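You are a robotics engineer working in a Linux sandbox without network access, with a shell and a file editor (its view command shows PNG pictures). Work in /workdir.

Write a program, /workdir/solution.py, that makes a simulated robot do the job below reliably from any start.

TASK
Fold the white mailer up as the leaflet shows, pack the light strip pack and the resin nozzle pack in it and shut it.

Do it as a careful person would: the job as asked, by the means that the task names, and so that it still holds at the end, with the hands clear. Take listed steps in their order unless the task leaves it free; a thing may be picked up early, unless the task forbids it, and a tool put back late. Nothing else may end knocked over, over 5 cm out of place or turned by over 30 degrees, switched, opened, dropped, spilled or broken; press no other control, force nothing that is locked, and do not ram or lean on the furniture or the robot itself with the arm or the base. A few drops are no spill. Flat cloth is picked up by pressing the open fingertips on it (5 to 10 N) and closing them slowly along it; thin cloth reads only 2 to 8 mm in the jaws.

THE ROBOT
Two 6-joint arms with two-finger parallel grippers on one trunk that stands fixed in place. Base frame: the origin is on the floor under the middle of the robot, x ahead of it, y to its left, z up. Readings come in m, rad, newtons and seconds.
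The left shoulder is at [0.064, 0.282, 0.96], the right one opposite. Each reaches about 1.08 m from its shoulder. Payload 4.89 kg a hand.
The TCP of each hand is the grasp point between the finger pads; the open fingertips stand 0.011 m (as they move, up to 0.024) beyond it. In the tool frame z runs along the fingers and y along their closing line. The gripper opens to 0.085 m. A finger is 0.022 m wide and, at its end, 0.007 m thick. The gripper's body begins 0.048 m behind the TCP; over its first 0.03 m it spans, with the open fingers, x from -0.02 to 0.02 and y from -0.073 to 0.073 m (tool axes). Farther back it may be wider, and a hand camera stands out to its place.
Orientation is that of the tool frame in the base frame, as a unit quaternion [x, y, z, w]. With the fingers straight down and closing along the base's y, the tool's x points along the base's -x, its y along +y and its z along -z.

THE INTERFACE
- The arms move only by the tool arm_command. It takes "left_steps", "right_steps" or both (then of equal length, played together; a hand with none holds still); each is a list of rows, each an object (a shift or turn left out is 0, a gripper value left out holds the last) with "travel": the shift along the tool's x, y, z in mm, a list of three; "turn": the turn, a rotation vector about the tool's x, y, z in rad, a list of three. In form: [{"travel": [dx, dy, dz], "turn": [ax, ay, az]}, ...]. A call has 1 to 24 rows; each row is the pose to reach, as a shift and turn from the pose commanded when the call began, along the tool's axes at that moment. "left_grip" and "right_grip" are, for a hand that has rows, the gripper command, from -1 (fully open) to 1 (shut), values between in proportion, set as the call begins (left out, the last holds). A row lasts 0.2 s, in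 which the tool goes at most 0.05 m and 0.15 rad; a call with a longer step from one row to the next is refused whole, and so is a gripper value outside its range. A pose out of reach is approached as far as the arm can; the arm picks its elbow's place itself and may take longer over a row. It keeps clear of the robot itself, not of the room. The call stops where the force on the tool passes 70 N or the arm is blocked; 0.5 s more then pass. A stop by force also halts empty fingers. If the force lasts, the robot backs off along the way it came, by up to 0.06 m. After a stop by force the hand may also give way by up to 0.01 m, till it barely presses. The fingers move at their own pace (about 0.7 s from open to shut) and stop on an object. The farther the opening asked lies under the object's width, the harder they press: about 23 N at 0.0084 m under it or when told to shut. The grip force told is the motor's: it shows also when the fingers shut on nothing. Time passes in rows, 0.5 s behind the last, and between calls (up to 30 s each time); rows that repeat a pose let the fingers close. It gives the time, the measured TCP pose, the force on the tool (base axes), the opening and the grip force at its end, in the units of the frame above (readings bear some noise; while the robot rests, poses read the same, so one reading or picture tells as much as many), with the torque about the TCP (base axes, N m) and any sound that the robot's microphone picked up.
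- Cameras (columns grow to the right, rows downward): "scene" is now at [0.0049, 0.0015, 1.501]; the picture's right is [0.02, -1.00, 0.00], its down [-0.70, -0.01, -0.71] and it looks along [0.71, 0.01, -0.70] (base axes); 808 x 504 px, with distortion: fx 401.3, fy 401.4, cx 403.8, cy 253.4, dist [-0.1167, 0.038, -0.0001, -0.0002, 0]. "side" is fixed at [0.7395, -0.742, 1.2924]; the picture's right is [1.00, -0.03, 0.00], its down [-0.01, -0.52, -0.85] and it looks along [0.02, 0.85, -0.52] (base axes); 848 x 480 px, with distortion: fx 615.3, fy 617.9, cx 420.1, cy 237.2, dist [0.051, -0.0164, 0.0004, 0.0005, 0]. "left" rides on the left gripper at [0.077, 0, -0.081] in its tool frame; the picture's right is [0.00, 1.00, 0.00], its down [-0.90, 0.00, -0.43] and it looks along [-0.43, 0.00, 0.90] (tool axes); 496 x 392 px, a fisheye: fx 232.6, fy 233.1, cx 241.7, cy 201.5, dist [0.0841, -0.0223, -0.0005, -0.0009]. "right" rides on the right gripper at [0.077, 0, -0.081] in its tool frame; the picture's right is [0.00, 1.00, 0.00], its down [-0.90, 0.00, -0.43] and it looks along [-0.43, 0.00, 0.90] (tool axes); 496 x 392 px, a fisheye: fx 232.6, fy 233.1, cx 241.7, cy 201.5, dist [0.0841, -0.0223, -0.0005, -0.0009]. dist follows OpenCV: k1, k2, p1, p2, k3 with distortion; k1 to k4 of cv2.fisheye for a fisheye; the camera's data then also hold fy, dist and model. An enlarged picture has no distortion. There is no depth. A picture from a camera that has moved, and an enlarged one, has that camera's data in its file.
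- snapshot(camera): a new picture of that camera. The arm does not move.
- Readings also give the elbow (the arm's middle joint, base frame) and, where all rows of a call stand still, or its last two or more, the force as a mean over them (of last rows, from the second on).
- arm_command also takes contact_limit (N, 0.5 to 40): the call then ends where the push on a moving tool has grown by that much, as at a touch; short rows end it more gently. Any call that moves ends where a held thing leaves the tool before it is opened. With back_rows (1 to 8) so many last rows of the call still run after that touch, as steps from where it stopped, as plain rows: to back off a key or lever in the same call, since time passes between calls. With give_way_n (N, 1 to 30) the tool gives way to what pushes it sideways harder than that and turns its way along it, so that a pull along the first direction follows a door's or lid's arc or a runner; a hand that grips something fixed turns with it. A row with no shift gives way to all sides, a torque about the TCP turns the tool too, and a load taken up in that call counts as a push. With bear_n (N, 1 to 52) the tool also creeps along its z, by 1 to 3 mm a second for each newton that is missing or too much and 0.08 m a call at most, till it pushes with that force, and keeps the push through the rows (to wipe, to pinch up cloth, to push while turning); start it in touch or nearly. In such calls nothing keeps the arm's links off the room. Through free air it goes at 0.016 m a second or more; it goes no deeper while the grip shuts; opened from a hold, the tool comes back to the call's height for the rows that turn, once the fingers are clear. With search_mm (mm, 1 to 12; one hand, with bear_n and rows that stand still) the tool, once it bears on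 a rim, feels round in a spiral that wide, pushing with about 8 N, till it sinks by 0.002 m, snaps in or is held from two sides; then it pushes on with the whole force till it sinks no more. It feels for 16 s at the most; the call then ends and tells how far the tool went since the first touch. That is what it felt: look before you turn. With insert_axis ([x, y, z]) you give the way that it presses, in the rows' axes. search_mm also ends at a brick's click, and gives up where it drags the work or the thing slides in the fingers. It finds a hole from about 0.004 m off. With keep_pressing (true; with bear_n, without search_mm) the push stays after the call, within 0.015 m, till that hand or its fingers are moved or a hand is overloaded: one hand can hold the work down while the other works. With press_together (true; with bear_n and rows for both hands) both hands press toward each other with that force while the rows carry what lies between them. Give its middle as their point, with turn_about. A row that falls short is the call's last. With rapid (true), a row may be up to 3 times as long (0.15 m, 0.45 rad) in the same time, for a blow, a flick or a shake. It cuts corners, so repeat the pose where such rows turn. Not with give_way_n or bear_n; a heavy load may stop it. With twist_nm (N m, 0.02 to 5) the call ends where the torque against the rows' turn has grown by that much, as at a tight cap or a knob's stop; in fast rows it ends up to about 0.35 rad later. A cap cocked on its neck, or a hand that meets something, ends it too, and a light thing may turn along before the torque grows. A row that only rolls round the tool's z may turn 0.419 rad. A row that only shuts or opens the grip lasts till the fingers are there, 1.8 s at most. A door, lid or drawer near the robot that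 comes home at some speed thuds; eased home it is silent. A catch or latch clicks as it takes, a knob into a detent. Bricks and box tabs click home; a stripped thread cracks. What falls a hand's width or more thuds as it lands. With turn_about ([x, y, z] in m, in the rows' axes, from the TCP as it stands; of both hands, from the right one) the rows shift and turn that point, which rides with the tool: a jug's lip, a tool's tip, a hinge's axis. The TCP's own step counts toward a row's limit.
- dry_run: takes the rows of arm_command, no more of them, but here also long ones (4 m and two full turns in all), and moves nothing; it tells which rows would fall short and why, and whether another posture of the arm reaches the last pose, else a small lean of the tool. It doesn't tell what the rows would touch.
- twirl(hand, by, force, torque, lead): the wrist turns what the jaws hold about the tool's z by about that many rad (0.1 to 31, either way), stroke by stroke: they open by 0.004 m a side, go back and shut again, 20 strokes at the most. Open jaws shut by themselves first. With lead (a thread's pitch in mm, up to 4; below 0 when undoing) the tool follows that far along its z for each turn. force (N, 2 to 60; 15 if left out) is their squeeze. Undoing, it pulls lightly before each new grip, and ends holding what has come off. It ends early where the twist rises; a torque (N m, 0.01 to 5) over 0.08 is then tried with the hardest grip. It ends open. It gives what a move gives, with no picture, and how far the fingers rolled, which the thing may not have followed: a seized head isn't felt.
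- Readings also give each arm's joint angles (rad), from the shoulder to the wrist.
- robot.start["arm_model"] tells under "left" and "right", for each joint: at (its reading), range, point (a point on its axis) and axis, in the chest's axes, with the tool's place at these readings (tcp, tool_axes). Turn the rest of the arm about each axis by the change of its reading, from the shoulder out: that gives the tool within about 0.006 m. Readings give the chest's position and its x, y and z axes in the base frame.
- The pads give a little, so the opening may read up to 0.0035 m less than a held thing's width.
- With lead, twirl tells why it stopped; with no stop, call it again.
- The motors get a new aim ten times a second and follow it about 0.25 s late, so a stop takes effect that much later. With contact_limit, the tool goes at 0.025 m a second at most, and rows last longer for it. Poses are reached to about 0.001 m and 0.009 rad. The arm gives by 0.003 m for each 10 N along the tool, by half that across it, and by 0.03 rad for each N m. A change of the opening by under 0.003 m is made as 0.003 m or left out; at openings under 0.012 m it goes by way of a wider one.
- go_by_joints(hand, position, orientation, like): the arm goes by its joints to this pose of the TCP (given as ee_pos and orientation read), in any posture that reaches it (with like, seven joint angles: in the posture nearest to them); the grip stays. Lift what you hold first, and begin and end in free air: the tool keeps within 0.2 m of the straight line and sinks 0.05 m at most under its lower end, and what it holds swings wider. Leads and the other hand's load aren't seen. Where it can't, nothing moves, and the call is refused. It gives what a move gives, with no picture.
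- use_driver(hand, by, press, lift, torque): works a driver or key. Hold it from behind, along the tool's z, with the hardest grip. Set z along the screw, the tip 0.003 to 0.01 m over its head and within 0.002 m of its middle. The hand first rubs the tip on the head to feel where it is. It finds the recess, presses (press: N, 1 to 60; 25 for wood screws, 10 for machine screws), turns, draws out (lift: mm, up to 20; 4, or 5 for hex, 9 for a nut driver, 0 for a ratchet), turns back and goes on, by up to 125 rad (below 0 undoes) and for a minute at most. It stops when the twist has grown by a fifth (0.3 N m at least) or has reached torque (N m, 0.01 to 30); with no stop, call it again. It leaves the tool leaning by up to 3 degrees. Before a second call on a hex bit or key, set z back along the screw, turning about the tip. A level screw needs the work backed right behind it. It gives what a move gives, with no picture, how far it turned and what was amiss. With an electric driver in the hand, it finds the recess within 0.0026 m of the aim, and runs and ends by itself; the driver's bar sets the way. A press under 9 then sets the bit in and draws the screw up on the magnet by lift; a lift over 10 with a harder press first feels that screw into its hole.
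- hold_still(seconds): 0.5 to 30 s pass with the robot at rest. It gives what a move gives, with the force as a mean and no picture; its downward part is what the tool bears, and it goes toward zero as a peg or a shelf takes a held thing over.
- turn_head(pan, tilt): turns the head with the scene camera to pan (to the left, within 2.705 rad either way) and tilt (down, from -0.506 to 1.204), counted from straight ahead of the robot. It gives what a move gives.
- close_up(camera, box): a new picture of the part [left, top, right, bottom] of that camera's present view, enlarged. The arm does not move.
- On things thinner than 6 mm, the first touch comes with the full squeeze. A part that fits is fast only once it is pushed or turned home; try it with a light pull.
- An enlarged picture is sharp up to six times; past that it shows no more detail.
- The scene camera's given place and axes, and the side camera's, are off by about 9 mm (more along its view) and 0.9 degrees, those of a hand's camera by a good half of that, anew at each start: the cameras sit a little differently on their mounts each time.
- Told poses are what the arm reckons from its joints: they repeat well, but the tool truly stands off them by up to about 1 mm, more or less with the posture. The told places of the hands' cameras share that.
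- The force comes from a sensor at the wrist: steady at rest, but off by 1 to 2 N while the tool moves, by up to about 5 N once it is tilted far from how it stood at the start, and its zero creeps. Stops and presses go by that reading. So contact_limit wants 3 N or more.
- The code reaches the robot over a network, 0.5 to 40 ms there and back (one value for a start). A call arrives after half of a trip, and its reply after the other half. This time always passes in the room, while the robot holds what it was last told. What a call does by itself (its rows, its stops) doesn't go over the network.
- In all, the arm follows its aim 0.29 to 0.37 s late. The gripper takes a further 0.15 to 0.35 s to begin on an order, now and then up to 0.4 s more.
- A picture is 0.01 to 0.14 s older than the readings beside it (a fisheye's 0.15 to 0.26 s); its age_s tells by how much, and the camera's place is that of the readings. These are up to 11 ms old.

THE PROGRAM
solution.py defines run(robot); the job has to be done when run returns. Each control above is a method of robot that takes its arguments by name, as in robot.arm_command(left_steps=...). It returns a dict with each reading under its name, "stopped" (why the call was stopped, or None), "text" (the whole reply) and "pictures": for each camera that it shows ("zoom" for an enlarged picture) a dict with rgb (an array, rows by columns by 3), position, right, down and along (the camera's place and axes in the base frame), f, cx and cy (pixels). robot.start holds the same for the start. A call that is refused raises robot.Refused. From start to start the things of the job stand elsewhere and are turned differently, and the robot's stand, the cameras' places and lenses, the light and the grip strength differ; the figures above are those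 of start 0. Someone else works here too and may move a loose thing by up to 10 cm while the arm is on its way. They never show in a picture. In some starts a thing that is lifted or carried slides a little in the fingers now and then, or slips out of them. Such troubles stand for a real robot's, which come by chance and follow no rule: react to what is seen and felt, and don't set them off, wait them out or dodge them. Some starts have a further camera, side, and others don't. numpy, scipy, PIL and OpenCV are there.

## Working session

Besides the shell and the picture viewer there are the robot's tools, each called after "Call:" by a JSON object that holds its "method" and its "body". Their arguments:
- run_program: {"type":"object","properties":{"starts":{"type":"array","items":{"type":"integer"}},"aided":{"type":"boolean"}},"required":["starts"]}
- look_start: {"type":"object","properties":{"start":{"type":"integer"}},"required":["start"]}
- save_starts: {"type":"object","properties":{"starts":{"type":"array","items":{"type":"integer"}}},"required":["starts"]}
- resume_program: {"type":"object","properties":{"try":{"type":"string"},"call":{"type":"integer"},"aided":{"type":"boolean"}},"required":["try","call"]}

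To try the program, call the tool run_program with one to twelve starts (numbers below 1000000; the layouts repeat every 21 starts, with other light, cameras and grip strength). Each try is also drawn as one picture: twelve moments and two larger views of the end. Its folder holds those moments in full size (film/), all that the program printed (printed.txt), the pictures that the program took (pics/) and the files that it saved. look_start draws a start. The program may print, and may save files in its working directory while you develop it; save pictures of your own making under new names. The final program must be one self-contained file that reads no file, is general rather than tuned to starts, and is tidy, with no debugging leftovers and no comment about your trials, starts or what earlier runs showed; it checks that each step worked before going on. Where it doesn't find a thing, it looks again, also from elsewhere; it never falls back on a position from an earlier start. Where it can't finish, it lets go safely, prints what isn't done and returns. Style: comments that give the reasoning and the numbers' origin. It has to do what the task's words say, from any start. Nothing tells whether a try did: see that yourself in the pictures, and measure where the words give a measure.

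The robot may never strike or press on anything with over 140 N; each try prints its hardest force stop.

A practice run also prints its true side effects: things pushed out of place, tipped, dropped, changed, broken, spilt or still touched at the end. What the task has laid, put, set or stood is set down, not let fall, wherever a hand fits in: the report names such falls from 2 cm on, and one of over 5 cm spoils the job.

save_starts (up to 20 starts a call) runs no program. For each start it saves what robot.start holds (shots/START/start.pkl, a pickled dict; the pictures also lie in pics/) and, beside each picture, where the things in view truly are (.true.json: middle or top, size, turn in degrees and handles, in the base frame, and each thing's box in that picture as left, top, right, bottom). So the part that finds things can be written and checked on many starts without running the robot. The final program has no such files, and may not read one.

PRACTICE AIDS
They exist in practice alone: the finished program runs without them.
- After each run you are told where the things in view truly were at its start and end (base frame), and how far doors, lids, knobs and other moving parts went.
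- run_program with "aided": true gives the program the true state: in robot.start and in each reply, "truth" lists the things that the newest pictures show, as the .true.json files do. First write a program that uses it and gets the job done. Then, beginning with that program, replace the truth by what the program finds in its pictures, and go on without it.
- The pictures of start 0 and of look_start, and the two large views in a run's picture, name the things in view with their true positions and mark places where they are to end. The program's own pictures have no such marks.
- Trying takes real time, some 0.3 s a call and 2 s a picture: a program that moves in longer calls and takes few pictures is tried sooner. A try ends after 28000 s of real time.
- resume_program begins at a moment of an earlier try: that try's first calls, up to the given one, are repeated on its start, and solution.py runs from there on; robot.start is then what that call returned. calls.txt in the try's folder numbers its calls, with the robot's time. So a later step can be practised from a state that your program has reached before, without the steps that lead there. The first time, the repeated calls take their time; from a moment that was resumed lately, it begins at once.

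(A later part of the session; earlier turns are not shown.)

Call:
{"method": "run_program", "body": {"starts": [105,106,107,108,109,115,117,118,119,120], "aided": true}}

```text
start 105: the program ran to its end; ended at 993 s after 519 calls; force stops 0; side effects: none; picture: runs/069_start105/film.png
truly, at the start (base frame, m): white mailer middle [0.756, 0.07, 0.731], turned -129.0 degrees; light strip pack middle [0.754, -0.207, 0.738], turned -160.0 degrees; white mailer inside top [0.759, 0.067, 0.733], turned -129.0 degrees; resin nozzle pack middle [0.916, -0.22, 0.738], turned -143.0 degrees; white mailer front wall middle [0.691, 0.122, 0.731], turned to 0.0 degrees (shut 90.0, open 0.0); white mailer left front ear middle [0.759, 0.206, 0.731], turned to -0.0 degrees (shut 90.0, open 0.0); white mailer right front ear middle [0.624, 0.036, 0.731], turned to -0.0 degrees (shut 90.0, open 0.0); white mailer left outer wall middle [0.83, 0.162, 0.731], turned to -0.0 degrees (shut 90.0, open 0.0); white mailer right outer wall middle [0.683, -0.022, 0.731], turned to -0.0 degrees (shut 90.0, open 0.0); white mailer left wall top middle [0.85, 0.188, 0.731], turned to 0.0 degrees (shut 90.0, open 0.0); white mailer right wall top middle [0.662, -0.048, 0.731], turned to 0.0 degrees (shut 90.0, open 0.0); white mailer right inner wall middle [0.642, -0.073, 0.731], turned to 0.0 degrees (shut 90.0, open 0.0); white mailer left inner wall middle [0.87, 0.213, 0.731], turned to 0.0 degrees (shut 90.0, open 0.0); white mailer back wall middle [0.821, 0.018, 0.731], turned to -0.0 degrees (shut 90.0, open 0.0); white mailer left back ear middle [0.888, 0.104, 0.731], turned to 0.0 degrees (shut 90.0, open 0.0); white mailer right back ear middle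 [0.753, -0.066, 0.731], turned to 0.0 degrees (shut 90.0, open 0.0)
truly, at the end (base frame, m): white mailer middle [0.704, 0.049, 0.731], turned -90.0 degrees; light strip pack middle [0.704, 0.003, 0.741], turned 179.0 degrees; white mailer inside top [0.708, 0.049, 0.733], turned -90.0 degrees; resin nozzle pack middle [0.706, 0.068, 0.741], turned 180.0 degrees; water bottle middle [0.36, -0.7, 0.976], turned -180.0 degrees; blue polish bottle middle [0.67, 0.725, 0.767], turned -90.0 degrees; white paint jar middle [0.48, -0.71, 0.69], turned -105.0 degrees; duster middle [0.836, 0.466, 0.746], its own corners [[0.791, 0.57, 0.733], [0.886, 0.51, 0.733], [0.779, 0.372, 0.733], [0.861, 0.462, 0.747]], 27% lying open; rinsing glass middle [0.36, -0.84, 0.938], turned -180.0 degrees; white mailer left wall top middle [0.704, 0.134, 0.791], turned to 87.2 degrees (shut 90.0, open 0.0); white mailer left front ear middle [0.673, 0.134, 0.76], turned to 89.5 degrees (shut 90.0, open 0.0)
truly, parts that move: white mailer front wall turns from 90 (shut) to 0 (open) degrees: 0 at the start, 0 to 142.3 on the way, 89.4 at the end; white mailer left front ear turns from 90 (shut) to 0 (open) degrees: -0 at the start, -16.7 to 146.7 on the way, 89.5 at the end; white mailer right front ear turns from 90 (shut) to 0 (open) degrees: -0 at the start, -16.7 to 149.1 on the way, 89.5 at the end; white mailer left outer wall turns from 90 (shut) to 0 (open) degrees: -0 at the start, -0 to 92.4 on the way, 89.5 at the end; white mailer right outer wall turns from 90 (shut) to 0 (open) degrees: -0 at the start, -0 to 90.5 on the way, 89.5 at the end; white mailer left wall top turns from 90 (shut) to 0 (open) degrees: 0 at the start, -0.2 to 88.7 on the way, 87.2 at the end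; white mailer right wall top turns from 90 (shut) to 0 (open) degrees: 0 at the start, -0.1 to 99.5 on the way, 92.1 at the end; white mailer right inner wall turns from 90 (shut) to 0 (open) degrees: 0 at the start, 0 to 110.2 on the way, 87.2 at the end
While trying to lay the blank at the table's edge: a hand was stopped (stopped in row 4 (right hand): the held thing left the tool; the commanded pose is now the measured one).
The mailer is folded, packed and shut.

start 106: the program ran to its end; ended at 936 s after 466 calls; force stops 0; side effects: none; picture: runs/069_start106/film.png
truly, at the start (base frame, m): white mailer middle [0.734, -0.133, 0.731], turned -78.0 degrees; light strip pack middle [0.812, -0.469, 0.738], turned 142.0 degrees; white mailer inside top [0.738, -0.132, 0.733], turned -78.0 degrees; resin nozzle pack middle [0.942, -0.374, 0.738], turned -49.0 degrees; white mailer left inner wall middle [0.696, 0.046, 0.731], turned to 0.0 degrees (shut 90.0, open 0.0); white mailer left wall top middle [0.703, 0.015, 0.731], turned to 0.0 degrees (shut 90.0, open 0.0); white mailer left outer wall middle [0.709, -0.018, 0.731], turned to -0.0 degrees (shut 90.0, open 0.0); white mailer left front ear middle [0.631, -0.044, 0.731], turned to -0.0 degrees (shut 90.0, open 0.0); white mailer left back ear middle [0.792, -0.009, 0.731], turned to 0.0 degrees (shut 90.0, open 0.0); white mailer front wall middle [0.653, -0.15, 0.731], turned to -0.0 degrees (shut 90.0, open 0.0); white mailer back wall middle [0.816, -0.115, 0.731], turned to -0.0 degrees (shut 90.0, open 0.0); white mailer left lid wing middle [0.876, -0.001, 0.731], turned to 0.0 degrees (shut 90.0, open 0.0); water bottle middle [0.41, -0.85, 0.976], turned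 -180.0 degrees; white mailer lid middle [0.896, -0.098, 0.731], turned to -0.0 degrees (shut 90.0, open 0.0); white mailer right front ear middle [0.677, -0.256, 0.731], turned to -0.0 degrees (shut 90.0, open 0.0); white mailer right outer wall middle [0.759, -0.248, 0.731], turned to -0.0 degrees (shut 90.0, open 0.0)
truly, at the end (base frame, m): white mailer middle [0.711, -0.021, 0.731], turned -88.0 degrees; light strip pack middle [0.711, -0.068, 0.741], turned -179.0 degrees; white mailer inside top [0.715, -0.02, 0.733], turned -88.0 degrees; resin nozzle pack middle [0.708, -0.002, 0.741], turned 2.0 degrees; blue polish bottle middle [0.72, 0.575, 0.767], turned -90.0 degrees
truly, parts that move: white mailer left inner wall turns from 90 (shut) to 0 (open) degrees: 0 at the start, 0 to 115.7 on the way, 90.3 at the end; white mailer left wall top turns from 90 (shut) to 0 (open) degrees: 0 at the start, -0.2 to 90.4 on the way, 89 at the end; white mailer left outer wall turns from 90 (shut) to 0 (open) degrees: -0 at the start, -0 to 92.1 on the way, 89.5 at the end; white mailer left front ear turns from 90 (shut) to 0 (open) degrees: -0 at the start, -22.1 to 147.2 on the way, 89.5 at the end; white mailer left back ear turns from 90 (shut) to 0 (open) degrees: 0 at the start, -15 to 147.4 on the way, 89.5 at the end; white mailer front wall turns from 90 (shut) to 0 (open) degrees: -0 at the start, -0 to 144.3 on the way, 89.5 at the end; white mailer back wall turns from 90 (shut) to 0 (open) degrees: -0 at the start, -0 to 143.3 on the way, 91 at the end; white mailer left lid wing turns from 90 (shut) to 0 (open) degrees: 0 at the start, 0 to 155 on the way, 92.5 at the end
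The mailer is folded, packed and shut.

start 107: the program ran to its end; ended at 945 s after 464 calls; force stops 0; side effects: none; picture: runs/069_start107/film.png
truly, at the start (base frame, m): white mailer middle [0.776, -0.029, 0.731], turned -122.0 degrees; light strip pack middle [0.639, -0.374, 0.738], turned -86.0 degrees; white mailer inside top [0.779, -0.031, 0.733], turned -122.0 degrees; resin nozzle pack middle [0.87, -0.323, 0.738], turned 178.0 degrees; white mailer right inner wall middle [0.679, -0.184, 0.731], turned to 0.0 degrees (shut 90.0, open 0.0); white mailer right wall top middle [0.696, -0.157, 0.731], turned to 0.0 degrees (shut 90.0, open 0.0); white mailer right back ear middle [0.788, -0.164, 0.731], turned to 0.0 degrees (shut 90.0, open 0.0); white mailer right outer wall middle [0.714, -0.129, 0.731], turned to -0.0 degrees (shut 90.0, open 0.0); white mailer right lid wing middle [0.865, -0.2, 0.731], turned to 0.0 degrees (shut 90.0, open 0.0); white mailer right front ear middle [0.649, -0.077, 0.731], turned to -0.0 degrees (shut 90.0, open 0.0); white mailer front wall middle [0.705, 0.015, 0.731], turned to 0.0 degrees (shut 90.0, open 0.0); white mailer left front ear middle [0.764, 0.107, 0.731], turned to -0.0 degrees (shut 90.0, open 0.0); white mailer back wall middle [0.847, -0.073, 0.731], turned to -0.0 degrees (shut 90.0, open 0.0); white mailer lid middle [0.916, -0.116, 0.731], turned to -0.0 degrees (shut 90.0, open 0.0); white mailer left outer wall middle [0.839, 0.071, 0.731], turned to -0.0 degrees (shut 90.0, open 0.0)
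truly, at the end (base frame, m): white mailer middle [0.703, -0.002, 0.731], turned -90.0 degrees; light strip pack middle [0.696, -0.047, 0.741], turned 179.0 degrees; white mailer inside top [0.707, -0.002, 0.733], turned -90.0 degrees; resin nozzle pack middle [0.703, 0.019, 0.741], turned -180.0 degrees; water bottle middle [0.36, -0.75, 0.976], turned -180.0 degrees; blue polish bottle middle [0.67, 0.675, 0.767], turned -90.0 degrees; duster middle [0.836, 0.416, 0.746], its own corners [[0.791, 0.52, 0.733], [0.886, 0.46, 0.733], [0.779, 0.322, 0.733], [0.861, 0.412, 0.747]], 27% lying open; rinsing glass middle [0.36, -0.89, 0.938], turned -180.0 degrees
truly, parts that move: white mailer right inner wall turns from 90 (shut) to 0 (open) degrees: 0 at the start, 0 to 104.2 on the way, 89.5 at the end; white mailer right wall top turns from 90 (shut) to 0 (open) degrees: 0 at the start, -0.1 to 99.5 on the way, 89.8 at the end; white mailer right back ear turns from 90 (shut) to 0 (open) degrees: 0 at the start, -14.6 to 148.2 on the way, 89.5 at the end; white mailer right outer wall turns from 90 (shut) to 0 (open) degrees: -0 at the start, -0 to 90.4 on the way, 89.5 at the end; white mailer right lid wing turns from 90 (shut) to 0 (open) degrees: 0 at the start, 0 to 155 on the way, 92.4 at the end; white mailer right front ear turns from 90 (shut) to 0 (open) degrees: -0 at the start, -17.8 to 145 on the way, 89.5 at the end; white mailer front wall turns from 90 (shut) to 0 (open) degrees: 0 at the start, 0 to 142.7 on the way, 89.5 at the end; white mailer left front ear turns from 90 (shut) to 0 (open) degrees: -0 at the start, -17.8 to 145.7 on the way, 89.5 at the end
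The mailer is folded, packed and shut.

start 108: the program ran to its end; ended at 951 s after 462 calls; force stops 0; side effects: none; picture: runs/069_start108/film.png
truly, at the start (base frame, m): white mailer middle [0.764, -0.078, 0.731], turned -68.0 degrees; light strip pack middle [0.959, -0.217, 0.738], turned -127.0 degrees; white mailer inside top [0.767, -0.076, 0.733], turned -68.0 degrees; resin nozzle pack middle [0.935, -0.358, 0.738], turned 127.0 degrees; white mailer left inner wall middle [0.696, 0.092, 0.731], turned to 0.0 degrees (shut 90.0, open 0.0); white mailer left wall top middle [0.708, 0.062, 0.731], turned to 0.0 degrees (shut 90.0, open 0.0); white mailer left outer wall middle [0.72, 0.032, 0.731], turned to -0.0 degrees (shut 90.0, open 0.0); white mailer left front ear middle [0.647, -0.007, 0.731], turned to -0.0 degrees (shut 90.0, open 0.0); white mailer left back ear middle [0.8, 0.053, 0.731], turned to 0.0 degrees (shut 90.0, open 0.0); water bottle middle [0.41, -0.75, 0.976], turned -180.0 degrees; white mailer right front ear middle [0.727, -0.209, 0.731], turned to -0.0 degrees (shut 90.0, open 0.0); white mailer front wall middle [0.686, -0.109, 0.731], turned to 0.0 degrees (shut 90.0, open 0.0); white mailer left lid wing middle [0.882, 0.075, 0.731], turned to 0.0 degrees (shut 90.0, open 0.0); white mailer back wall middle [0.841, -0.047, 0.731], turned to -0.0 degrees (shut 90.0, open 0.0); white mailer right inner wall middle [0.831, -0.248, 0.731], turned to 0.0 degrees (shut 90.0, open 0.0)
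truly, at the end (base frame, m): white mailer middle [0.714, -0.002, 0.731], turned -90.0 degrees; light strip pack middle [0.714, -0.048, 0.741], turned 179.0 degrees; white mailer inside top [0.718, -0.002, 0.733], turned -90.0 degrees; resin nozzle pack middle [0.714, 0.018, 0.741], turned -180.0 degrees; water bottle middle [0.41, -0.75, 0.976], turned -180.0 degrees; blue polish bottle middle [0.72, 0.675, 0.767], turned -90.0 degrees; duster middle [0.886, 0.416, 0.746], its own corners [[0.841, 0.52, 0.733], [0.936, 0.46, 0.733], [0.829, 0.322, 0.733], [0.911, 0.412, 0.747]], 27% lying open
truly, parts that move: white mailer left inner wall turns from 90 (shut) to 0 (open) degrees: 0 at the start, 0 to 110.8 on the way, 92 at the end; white mailer left wall top turns from 90 (shut) to 0 (open) degrees: 0 at the start, -0.3 to 88.8 on the way, 87.3 at the end; white mailer left outer wall turns from 90 (shut) to 0 (open) degrees: -0 at the start, -0 to 91.8 on the way, 89.5 at the end; white mailer left front ear turns from 90 (shut) to 0 (open) degrees: -0 at the start, -20.6 to 148.2 on the way, 89.5 at the end; white mailer left back ear turns from 90 (shut) to 0 (open) degrees: 0 at the start, -20.5 to 147 on the way, 89.5 at the end; white mailer right front ear turns from 90 (shut) to 0 (open) degrees: -0 at the start, -20.6 to 148.4 on the way, 89.5 at the end; white mailer front wall turns from 90 (shut) to 0 (open) degrees: 0 at the start, 0 to 143.7 on the way, 89.3 at the end; white mailer left lid wing turns from 90 (shut) to 0 (open) degrees: 0 at the start, 0 to 154.4 on the way, 92.1 at the end
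The mailer is folded, packed and shut.

start 109: the program ran to its end; ended at 952 s after 459 calls; force stops 0; side effects: none; picture: runs/069_start109/film.png
truly, at the start (base frame, m): white mailer middle [0.755, -0.037, 0.731], turned -114.0 degrees; light strip pack middle [0.83, -0.289, 0.738], turned -50.0 degrees; white mailer inside top [0.759, -0.039, 0.733], turned -114.0 degrees; resin nozzle pack middle [0.96, -0.273, 0.738], turned 54.0 degrees; white mailer front wall middle [0.68, -0.003, 0.731], turned to 0.0 degrees (shut 90.0, open 0.0); white mailer right inner wall middle [0.679, -0.204, 0.731], turned to 0.0 degrees (shut 90.0, open 0.0); white mailer left front ear middle [0.725, 0.095, 0.731], turned to -0.0 degrees (shut 90.0, open 0.0); white mailer right wall top middle [0.693, -0.175, 0.731], turned to 0.0 degrees (shut 90.0, open 0.0); white mailer right front ear middle [0.635, -0.102, 0.731], turned to -0.0 degrees (shut 90.0, open 0.0); white mailer right outer wall middle [0.706, -0.145, 0.731], turned to -0.0 degrees (shut 90.0, open 0.0); white mailer left outer wall middle [0.804, 0.07, 0.731], turned to -0.0 degrees (shut 90.0, open 0.0); white mailer left wall top middle [0.818, 0.1, 0.731], turned to 0.0 degrees (shut 90.0, open 0.0); white mailer right back ear middle [0.785, -0.17, 0.731], turned to 0.0 degrees (shut 90.0, open 0.0); water bottle middle [0.36, -0.7, 0.976], turned -180.0 degrees; white mailer left inner wall middle [0.831, 0.129, 0.731], turned to 0.0 degrees (shut 90.0, open 0.0)
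truly, at the end (base frame, m): white mailer middle [0.707, 0.047, 0.731], turned -89.0 degrees; light strip pack middle [0.707, 0.002, 0.741], turned 1.0 degrees; white mailer inside top [0.711, 0.047, 0.733], turned -89.0 degrees; resin nozzle pack middle [0.707, 0.068, 0.741], turned 1.0 degrees; water bottle middle [0.36, -0.7, 0.976], turned -180.0 degrees; blue polish bottle middle [0.67, 0.725, 0.767], turned -90.0 degrees; white paint jar cap middle [0.48, -0.71, 0.707], turned -105.0 degrees; white paint jar middle [0.48, -0.71, 0.69], turned -105.0 degrees; duster middle [0.836, 0.466, 0.746], its own corners [[0.791, 0.57, 0.733], [0.886, 0.51, 0.733], [0.779, 0.372, 0.733], [0.861, 0.462, 0.747]], 27% lying open; white mailer left wall top middle [0.706, 0.132, 0.791], turned to 86.8 degrees (shut 90.0, open 0.0); white mailer left front ear middle [0.676, 0.132, 0.76], turned to 89.5 degrees (shut 90.0, open 0.0)
truly, parts that move: white mailer front wall turns from 90 (shut) to 0 (open) degrees: 0 at the start, 0 to 143.2 on the way, 89.5 at the end; white mailer right inner wall turns from 90 (shut) to 0 (open) degrees: 0 at the start, 0 to 109.5 on the way, 87.5 at the end; white mailer left front ear turns from 90 (shut) to 0 (open) degrees: -0 at the start, -19.1 to 146.1 on the way, 89.5 at the end; white mailer right wall top turns from 90 (shut) to 0 (open) degrees: 0 at the start, -0.1 to 99.5 on the way, 91.8 at the end; white mailer right front ear turns from 90 (shut) to 0 (open) degrees: -0 at the start, -19.1 to 146.8 on the way, 89.5 at the end; white mailer right outer wall turns from 90 (shut) to 0 (open) degrees: -0 at the start, -0 to 90.4 on the way, 89.5 at the end; white mailer left outer wall turns from 90 (shut) to 0 (open) degrees: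 -0 at the start, -0 to 91.6 on the way, 89.5 at the end; white mailer left wall top turns from 90 (shut) to 0 (open) degrees: 0 at the start, -0.2 to 88.2 on the way, 86.8 at the end
The mailer is folded, packed and shut.

start 115: the program ran to its end; ended at 927 s after 459 calls; force stops 0; side effects: none; picture: runs/069_start115/film.png
truly, at the start (base frame, m): white mailer middle [0.736, 0.091, 0.731], turned -92.0 degrees; light strip pack middle [0.675, -0.221, 0.738], turned 55.0 degrees; white mailer inside top [0.74, 0.091, 0.733], turned -92.0 degrees; resin nozzle pack middle [0.89, -0.333, 0.738], turned 32.0 degrees; white mailer left front ear middle [0.658, 0.203, 0.731], turned to -0.0 degrees (shut 90.0, open 0.0); white mailer front wall middle [0.653, 0.094, 0.731], turned to -0.0 degrees (shut 90.0, open 0.0); white mailer right inner wall middle [0.729, -0.092, 0.732], turned to 0.0 degrees (shut 90.0, open 0.0); white mailer left outer wall middle [0.741, 0.209, 0.732], turned to 1.1 degrees (shut 90.0, open 0.0); white mailer right wall top middle [0.73, -0.06, 0.732], turned to 0.0 degrees (shut 90.0, open 0.0); white mailer left wall top middle [0.742, 0.242, 0.733], turned to 0.0 degrees (shut 90.0, open 0.0); white mailer left inner wall middle [0.743, 0.274, 0.733], turned to 0.0 degrees (shut 90.0, open 0.0); white mailer right front ear middle [0.65, -0.015, 0.732], turned to 0.0 degrees (shut 90.0, open 0.0); white mailer right outer wall middle [0.732, -0.027, 0.732], turned to 0.1 degrees (shut 90.0, open 0.0); white mailer left back ear middle [0.822, 0.196, 0.731], turned to 0.0 degrees (shut 90.0, open 0.0); white mailer right back ear middle [0.814, -0.021, 0.732], turned to 0.0 degrees (shut 90.0,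 open 0.0)
truly, at the end (base frame, m): white mailer middle [0.703, 0.048, 0.731], turned -90.0 degrees; light strip pack middle [0.706, 0.003, 0.741], turned -1.0 degrees; white mailer inside top [0.707, 0.048, 0.733], turned -90.0 degrees; resin nozzle pack middle [0.706, 0.069, 0.741], turned 0.0 degrees; water bottle middle [0.36, -0.7, 0.976], turned 180.0 degrees; water bottle cap middle [0.36, -0.7, 1.051], turned 180.0 degrees; blue polish bottle middle [0.67, 0.725, 0.767], turned -90.0 degrees; white paint jar cap middle [0.48, -0.71, 0.707], turned -105.0 degrees; white paint jar middle [0.48, -0.71, 0.69], turned -105.0 degrees; duster middle [0.836, 0.465, 0.746], its own corners [[0.791, 0.57, 0.733], [0.886, 0.509, 0.733], [0.779, 0.371, 0.733], [0.861, 0.462, 0.747]], 27% lying open; rinsing glass middle [0.36, -0.84, 0.938], turned 180.0 degrees; blue paint jar cap middle [0.38, -0.73, 0.707], turned -105.0 degrees; white mailer left wall top middle [0.703, 0.134, 0.791], turned to 87.3 degrees (shut 90.0, open 0.0); yellow paint jar cap middle [0.28, -0.71, 0.707], turned -105.0 degrees; white mailer left front ear middle [0.672, 0.134, 0.76], turned to 89.5 degrees (shut 90.0, open 0.0)
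truly, parts that move: white mailer left front ear turns from 90 (shut) to 0 (open) degrees: -0 at the start, -22.3 to 146.8 on the way, 89.5 at the end; white mailer front wall turns from 90 (shut) to 0 (open) degrees: -0 at the start, -0 to 144.3 on the way, 89.4 at the end; white mailer right inner wall turns from 90 (shut) to 0 (open) degrees: 0 at the start, 0 to 109.6 on the way, 90.5 at the end; white mailer left outer wall turns from 90 (shut) to 0 (open) degrees: 1.1 at the start, -0 to 91.6 on the way, 89.5 at the end; white mailer right wall top turns from 90 (shut) to 0 (open) degrees: 0 at the start, -0.1 to 99.5 on the way, 88.8 at the end; white mailer left wall top turns from 90 (shut) to 0 (open) degrees: 0 at the start, -0.2 to 88.7 on the way, 87.3 at the end; white mailer left inner wall turns from 90 (shut) to 0 (open) degrees: 0 at the start, 0 to 116.9 on the way, 92 at the end; white mailer right front ear turns from 90 (shut) to 0 (open) degrees: 0 at the start, -22.3 to 149.1 on the way, 89.5 at the end
The mailer is folded, packed and shut.

start 117: the program ran to its end; ended at 1016 s after 519 calls; force stops 0; side effects: none; picture: runs/069_start117/film.png
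truly, at the start (base frame, m): white mailer middle [0.75, 0.025, 0.731], turned -122.0 degrees; light strip pack middle [0.703, -0.235, 0.738], turned -23.0 degrees; white mailer inside top [0.753, 0.023, 0.733], turned -122.0 degrees; resin nozzle pack middle [0.916, -0.33, 0.738], turned 77.0 degrees; white mailer front wall middle [0.68, 0.07, 0.731], turned to 0.0 degrees (shut 90.0, open 0.0); white mailer left front ear middle [0.738, 0.161, 0.731], turned to -0.0 degrees (shut 90.0, open 0.0); white mailer right front ear middle [0.623, -0.023, 0.731], turned to -0.0 degrees (shut 90.0, open 0.0); white mailer right inner wall middle [0.652, -0.13, 0.731], turned to 0.0 degrees (shut 90.0, open 0.0); white mailer right wall top middle [0.67, -0.102, 0.731], turned to 0.0 degrees (shut 90.0, open 0.0); white mailer left outer wall middle [0.813, 0.125, 0.731], turned to -0.0 degrees (shut 90.0, open 0.0); white mailer right back ear middle [0.762, -0.11, 0.731], turned to 0.0 degrees (shut 90.0, open 0.0); white mailer right lid wing middle [0.838, -0.146, 0.731], turned to 0.0 degrees (shut 90.0, open 0.0); white mailer left wall top middle [0.83, 0.153, 0.731], turned to 0.0 degrees (shut 90.0, open 0.0); white mailer right outer wall middle [0.687, -0.074, 0.731], turned to -0.0 degrees (shut 90.0, open 0.0)
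truly, at the end (base frame, m): white mailer middle [0.7, 0.047, 0.731], turned -90.0 degrees; light strip pack middle [0.702, 0.0, 0.741], turned -1.0 degrees; white mailer inside top [0.704, 0.047, 0.733], turned -90.0 degrees; resin nozzle pack middle [0.701, 0.066, 0.741], turned 0.0 degrees; water bottle middle [0.36, -0.7, 0.976], turned 180.0 degrees; blue polish bottle middle [0.67, 0.725, 0.767], turned -90.0 degrees; white paint jar middle [0.48, -0.71, 0.69], turned -105.0 degrees; duster middle [0.836, 0.465, 0.746], its own corners [[0.791, 0.57, 0.733], [0.886, 0.509, 0.733], [0.779, 0.371, 0.733], [0.861, 0.462, 0.747]], 27% lying open; white mailer left wall top middle [0.7, 0.132, 0.79], turned to 91.0 degrees (shut 90.0, open 0.0); white mailer left front ear middle [0.67, 0.132, 0.76], turned to 89.5 degrees (shut 90.0, open 0.0)
truly, parts that move: white mailer front wall turns from 90 (shut) to 0 (open) degrees: 0 at the start, 0 to 141.3 on the way, 89.4 at the end; white mailer left front ear turns from 90 (shut) to 0 (open) degrees: -0 at the start, -13.5 to 146.5 on the way, 89.5 at the end; white mailer right front ear turns from 90 (shut) to 0 (open) degrees: -0 at the start, -13.5 to 147.4 on the way, 89.5 at the end; white mailer right inner wall turns from 90 (shut) to 0 (open) degrees: 0 at the start, 0 to 107.7 on the way, 89 at the end; white mailer right wall top turns from 90 (shut) to 0 (open) degrees: 0 at the start, -0.1 to 99.2 on the way, 90.3 at the end; white mailer left outer wall turns from 90 (shut) to 0 (open) degrees: -0 at the start, -0 to 92.7 on the way, 89.5 at the end; white mailer right back ear turns from 90 (shut) to 0 (open) degrees: 0 at the start, -17.5 to 146.3 on the way, 89.5 at the end; white mailer right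 lid wing turns from 90 (shut) to 0 (open) degrees: 0 at the start, 0 to 151.6 on the way, 90.3 at the end
The mailer is folded, packed and shut.

start 118: the program ran to its end; ended at 964 s after 486 calls; force stops 0; side effects: none; picture: runs/069_start118/film.png
truly, at the start (base frame, m): white mailer middle [0.785, -0.01, 0.731], turned 9.0 degrees; light strip pack middle [0.705, -0.225, 0.738], turned 163.0 degrees; white mailer inside top [0.785, -0.006, 0.733], turned 9.0 degrees; resin nozzle pack middle [0.882, -0.208, 0.738], turned -29.0 degrees; white mailer left lid wing middle [0.663, 0.139, 0.731], turned to 0.0 degrees (shut 90.0, open 0.0); white mailer left front ear middle [0.69, -0.107, 0.731], turned to -0.0 degrees (shut 90.0, open 0.0); white mailer left back ear middle [0.665, 0.055, 0.731], turned to 0.0 degrees (shut 90.0, open 0.0); white mailer left inner wall middle [0.604, -0.038, 0.731], turned to -0.0 degrees (shut 90.0, open 0.0); white mailer left wall top middle [0.636, -0.033, 0.731], turned to -0.0 degrees (shut 90.0, open 0.0); white mailer tuck flap middle [0.748, 0.231, 0.731], turned to -0.0 degrees (shut 90.0, open 0.0); white mailer lid middle [0.76, 0.154, 0.731], turned to -0.0 degrees (shut 90.0, open 0.0); white mailer left outer wall middle [0.669, -0.028, 0.731], turned to -0.0 degrees (shut 90.0, open 0.0); white mailer front wall middle [0.798, -0.092, 0.731], turned to 0.0 degrees (shut 90.0, open 0.0); white mailer back wall middle [0.773, 0.073, 0.731], turned to -0.0 degrees (shut 90.0, open 0.0)
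truly, at the end (base frame, m): white mailer middle [0.704, 0.049, 0.731], turned -90.0 degrees; light strip pack middle [0.704, 0.003, 0.741], turned 180.0 degrees; white mailer inside top [0.708, 0.049, 0.733], turned -90.0 degrees; resin nozzle pack middle [0.705, 0.069, 0.741], turned 1.0 degrees; water bottle middle [0.36, -0.7, 0.976], turned -180.0 degrees; blue polish bottle middle [0.67, 0.725, 0.767], turned -90.0 degrees; white paint jar middle [0.48, -0.71, 0.69], turned -105.0 degrees; duster middle [0.836, 0.466, 0.746], its own corners [[0.791, 0.57, 0.733], [0.886, 0.51, 0.733], [0.779, 0.372, 0.733], [0.861, 0.462, 0.747]], 27% lying open; white mailer left wall top middle [0.704, 0.135, 0.791], turned to 86.6 degrees (shut 90.0, open 0.0); white mailer left front ear middle [0.673, 0.134, 0.76], turned to 89.5 degrees (shut 90.0, open 0.0)
truly, parts that move: white mailer left lid wing turns from 90 (shut) to 0 (open) degrees: 0 at the start, 0 to 153.9 on the way, 91.5 at the end; white mailer left front ear turns from 90 (shut) to 0 (open) degrees: -0 at the start, -23.8 to 148.6 on the way, 89.5 at the end; white mailer left back ear turns from 90 (shut) to 0 (open) degrees: 0 at the start, -19.6 to 147.7 on the way, 89.5 at the end; white mailer left inner wall turns from 90 (shut) to 0 (open) degrees: -0 at the start, -0 to 112.1 on the way, 92.7 at the end; white mailer left wall top turns from 90 (shut) to 0 (open) degrees: -0 at the start, -0.2 to 88 on the way, 86.6 at the end; white mailer tuck flap turns from 90 (shut) to 0 (open) degrees: -0 at the start, -0 to 120.4 on the way, 88 at the end; white mailer lid turns from 90 (shut) to 0 (open) degrees: -0 at the start, -26.7 to 91.5 on the way, 91.5 at the end; white mailer left outer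 wall turns from 90 (shut) to 0 (open) degrees: -0 at the start, -0 to 92.2 on the way, 89.5 at the end
The mailer is folded, packed and shut.

start 119: the program ran to its end; ended at 1019 s after 519 calls; force stops 0; side effects: none; picture: runs/069_start119/film.png
truly, at the start (base frame, m): white mailer middle [0.788, -0.057, 0.731], turned 22.0 degrees; light strip pack middle [0.859, -0.238, 0.738], turned -141.0 degrees; white mailer inside top [0.787, -0.053, 0.733], turned 22.0 degrees; resin nozzle pack middle [0.98, -0.257, 0.738], turned 90.0 degrees; white mailer left front ear middle [0.718, -0.173, 0.731], turned to -0.0 degrees (shut 90.0, open 0.0); white mailer left lid wing middle [0.635, 0.061, 0.731], turned to 0.0 degrees (shut 90.0, open 0.0); white mailer left inner wall middle [0.618, -0.125, 0.731], turned to -0.0 degrees (shut 90.0, open 0.0); white mailer left wall top middle [0.648, -0.113, 0.731], turned to -0.0 degrees (shut 90.0, open 0.0); white mailer tuck flap middle [0.698, 0.169, 0.731], turned to -0.0 degrees (shut 90.0, open 0.0); white mailer left outer wall middle [0.679, -0.101, 0.731], turned to -0.0 degrees (shut 90.0, open 0.0); white mailer front wall middle [0.819, -0.134, 0.731], turned to 0.0 degrees (shut 90.0, open 0.0); white mailer lid middle [0.727, 0.097, 0.731], turned to -0.0 degrees (shut 90.0, open 0.0); white mailer left back ear middle [0.657, -0.021, 0.731], turned to 0.0 degrees (shut 90.0, open 0.0); white mailer back wall middle [0.757, 0.021, 0.731], turned to -0.0 degrees (shut 90.0, open 0.0); white mailer right lid wing middle [0.818, 0.134, 0.731], turned to 0.0 degrees (shut 90.0, open 0.0); white mailer right front ear middle [0.92, -0.093, 0.731], turned to -0.0 degrees (shut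 90.0, open 0.0)
truly, at the end (base frame, m): white mailer middle [0.719, -0.003, 0.731], turned -91.0 degrees; light strip pack middle [0.719, -0.049, 0.741], turned 178.0 degrees; white mailer inside top [0.723, -0.003, 0.733], turned -91.0 degrees; resin nozzle pack middle [0.72, 0.017, 0.741], turned -1.0 degrees; water bottle middle [0.41, -0.75, 0.976], turned 180.0 degrees; blue polish bottle middle [0.72, 0.675, 0.767], turned -90.0 degrees; white paint jar middle [0.53, -0.76, 0.69], turned -105.0 degrees; duster middle [0.886, 0.415, 0.746], its own corners [[0.841, 0.52, 0.733], [0.936, 0.459, 0.733], [0.829, 0.321, 0.733], [0.911, 0.412, 0.747]], 27% lying open
truly, parts that move: white mailer left front ear turns from 90 (shut) to 0 (open) degrees: -0 at the start, -24.3 to 145.6 on the way, 89.5 at the end; white mailer left lid wing turns from 90 (shut) to 0 (open) degrees: 0 at the start, 0 to 153.2 on the way, 91.4 at the end; white mailer left inner wall turns from 90 (shut) to 0 (open) degrees: -0 at the start, -0 to 116.6 on the way, 91.8 at the end; white mailer left wall top turns from 90 (shut) to 0 (open) degrees: -0 at the start, -0.2 to 88.9 on the way, 87.5 at the end; white mailer tuck flap turns from 90 (shut) to 0 (open) degrees: -0 at the start, -0 to 123.6 on the way, 88 at the end; white mailer left outer wall turns from 90 (shut) to 0 (open) degrees: -0 at the start, -0 to 92 on the way, 89.5 at the end; white mailer front wall turns from 90 (shut) to 0 (open) degrees: 0 at the start, 0 to 145.1 on the way, 89.5 at the end; white mailer lid turns from 90 (shut) to 0 (open) degrees: -0 at the start, -27.1 to 91.5 on the way, 91.5 at the end
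The mailer is folded, packed and shut.

start 120: the program ran to its end; ended at 905 s after 456 calls; force stops 0; side effects: none; picture: runs/069_start120/film.png
truly, at the start (base frame, m): white mailer middle [0.712, -0.062, 0.731], turned -89.0 degrees; light strip pack middle [0.804, -0.348, 0.738], turned -162.0 degrees; white mailer inside top [0.716, -0.062, 0.733], turned -89.0 degrees; resin nozzle pack middle [0.934, -0.288, 0.738], turned 143.0 degrees; white mailer left front ear middle [0.628, 0.045, 0.731], turned to -0.0 degrees (shut 90.0, open 0.0); white mailer left wall top middle [0.709, 0.089, 0.731], turned to 0.0 degrees (shut 90.0, open 0.0); white mailer left inner wall middle [0.708, 0.121, 0.731], turned to 0.0 degrees (shut 90.0, open 0.0); white mailer left outer wall middle [0.71, 0.056, 0.731], turned to -0.0 degrees (shut 90.0, open 0.0); white mailer front wall middle [0.629, -0.064, 0.731], turned to 0.0 degrees (shut 90.0, open 0.0); white mailer left back ear middle [0.792, 0.049, 0.731], turned to 0.0 degrees (shut 90.0, open 0.0); white mailer right front ear middle [0.633, -0.172, 0.731], turned to -0.0 degrees (shut 90.0, open 0.0); white mailer back wall middle [0.796, -0.06, 0.731], turned to -0.0 degrees (shut 90.0, open 0.0); white mailer right inner wall middle [0.717, -0.245, 0.731], turned to 0.0 degrees (shut 90.0, open 0.0); white mailer right wall top middle [0.716, -0.213, 0.731], turned to 0.0 degrees (shut 90.0, open 0.0); white mailer right outer wall middle [0.715, -0.18, 0.731], turned to -0.0 degrees (shut 90.0, open 0.0); white mailer left lid wing middle [0.876, 0.041, 0.731], turned to 0.0 degrees (shut 90.0, open 0.0)
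truly, at the end (base frame, m): white mailer middle [0.7, -0.005, 0.731], turned -89.0 degrees; light strip pack middle [0.705, -0.052, 0.741], turned -177.0 degrees; white mailer inside top [0.704, -0.005, 0.733], turned -89.0 degrees; resin nozzle pack middle [0.699, 0.013, 0.741], turned -178.0 degrees; water bottle middle [0.36, -0.75, 0.976], turned 180.0 degrees; blue polish bottle middle [0.67, 0.675, 0.767], turned -90.0 degrees; duster middle [0.836, 0.415, 0.746], its own corners [[0.791, 0.52, 0.733], [0.886, 0.459, 0.733], [0.779, 0.321, 0.733], [0.861, 0.412, 0.747]], 27% lying open
truly, parts that move: white mailer left front ear turns from 90 (shut) to 0 (open) degrees: -0 at the start, -13.6 to 148.1 on the way, 89.5 at the end; white mailer left wall top turns from 90 (shut) to 0 (open) degrees: 0 at the start, -0.2 to 91.5 on the way, 89.9 at the end; white mailer left inner wall turns from 90 (shut) to 0 (open) degrees: 0 at the start, 0 to 119.8 on the way, 89.4 at the end; white mailer left outer wall turns from 90 (shut) to 0 (open) degrees: -0 at the start, -0 to 91.9 on the way, 89.5 at the end; white mailer front wall turns from 90 (shut) to 0 (open) degrees: 0 at the start, 0 to 141.4 on the way, 89.4 at the end; white mailer left back ear turns from 90 (shut) to 0 (open) degrees: 0 at the start, -14.3 to 145.5 on the way, 89.5 at the end; white mailer right front ear turns from 90 (shut) to 0 (open) degrees: -0 at the start, -13.6 to 143.2 on the way, 89.5 at the end; white mailer back wall turns from 90 (shut) to 0 (open) degrees: -0 at the start, -0 to 143 on the way, 91 at the end
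While trying to pack the resin nozzle pack: a hand was stopped (stopped in row 4 (right hand): the held thing left the tool; the commanded pose is now the measured one).
The mailer is folded, packed and shut.
```

```bash
cd /workdir; cp -r src /tmp/src069; for r in 105 120; do grep -B4 -A4 TROUBLE runs/069_start$r/full.log | grep -v "share\|look #" | cut -c1-200; done; grep -h "  grip " runs/069_*/full.log | awk '{print $2,$3}' | tr '\n' ' '
```

```text
  resin nozzle pack #22 true [126. 306.   5.] 76 t0 ['0.5 [125.  305.9] 76']
  resin nozzle pack #25 true [126. 306.   5.] 76 t0 ['0.4 [125.2 305.7] 76']
  grip 47.5 2.4: #29 t=34 [122 307   9] F [1 0 0] w48 box [ 0  0 -2] -0 t0 
  grip 47.5 5.6: #32 t=39 [122 307   9] F [1 0 0] w48 box [ 0  0 -2] -0 t0 
TROUBLE a hand was stopped (stopped in row 4 (right hand): the held thing left the tool; the commanded pose is now the measured one) ['lay_out:1159', 'to_edge:1139', 'bring_to:966', 'clear_packs:1098'
  trouble: #34 t=40 [122 307  32] F [0 0 0] w45 box [ 0  0 -2] -0 t0 
== lay the blank at the table's edge #40 t=51 real 61 
  resin nozzle pack #46 true [126. 307.   5.] 76 t0 ['0.4 [125.6 306.9] 76']
  resin nozzle pack #317 true [286. 245.   7.] -37 t0 ['0.5 [285.1 244.9] -36']
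  resin nozzle pack #320 true [286. 245.   7.] -37 t0 ['0.4 [287.2 244.9] -37']
  resin nozzle pack #323 true [286. 245.   7.] -37 t0 ['0.3 [287.6 245. ] -37']
  grip 47.5 4.5: #327 t=630 [289 247   8] F [ 0 -1  0] w48 box [1 1 0] 0 t0 
TROUBLE a hand was stopped (stopped in row 4 (right hand): the held thing left the tool; the commanded pose is now the measured one) ['pack_in:1435', 'pick:1051', 'carry:1054', 'go:682', 'move:210']
  trouble: #329 t=632 [289 247  32] F [0 0 0] w46 box [1 1 0] 0 t0 
== pack the resin nozzle pack #334 t=642 real 1199 
47.5 2.4: 47.5 5.6: 47.5 3.5: 47.5 5.8: 47.9 2.6: 47.5 5.8: 47.9 3.0: 47.5 6.5: 47.5 2.9: 47.5 5.6: 47.6 5.7: 47.6 4.0: 47.6 5.2: 48.0 4.8: 47.5 4.4: 48.0 3.9: 48.0 3.7: 47.5 5.0: 47.5 3.6: 47.5 4.7: 47.7 5.6: 46.4 0.2: 45.4 0.9: 45.1 3.0: 44.8 6.7: 47.6 2.9: 47.6 3.3: 47.6 6.0: 47.6 2.8: 47.6 4.2: 48.0 3.1: 47.6 4.2: 47.6 5.0: 47.6 7.9: 47.6 5.0: 47.6 5.1: 47.6 5.4: 47.6 5.2: 47.6 4.7: 47.6 5.1: 48.5 7.1: 47.5 5.0: 47.5 5.6: 48.0 5.4: 47.9 4.6: 47.5 4.5: 47.5 6.6: 
```

```bash
cd /workdir && ls && wc -l src/*.py
```

```text
dev
pics
runs
shots
solution.py
src
start0
  212 src/a_core.py
  438 src/b_vision.py
  453 src/c_bench.py
  531 src/d_job.py
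 1634 total
```

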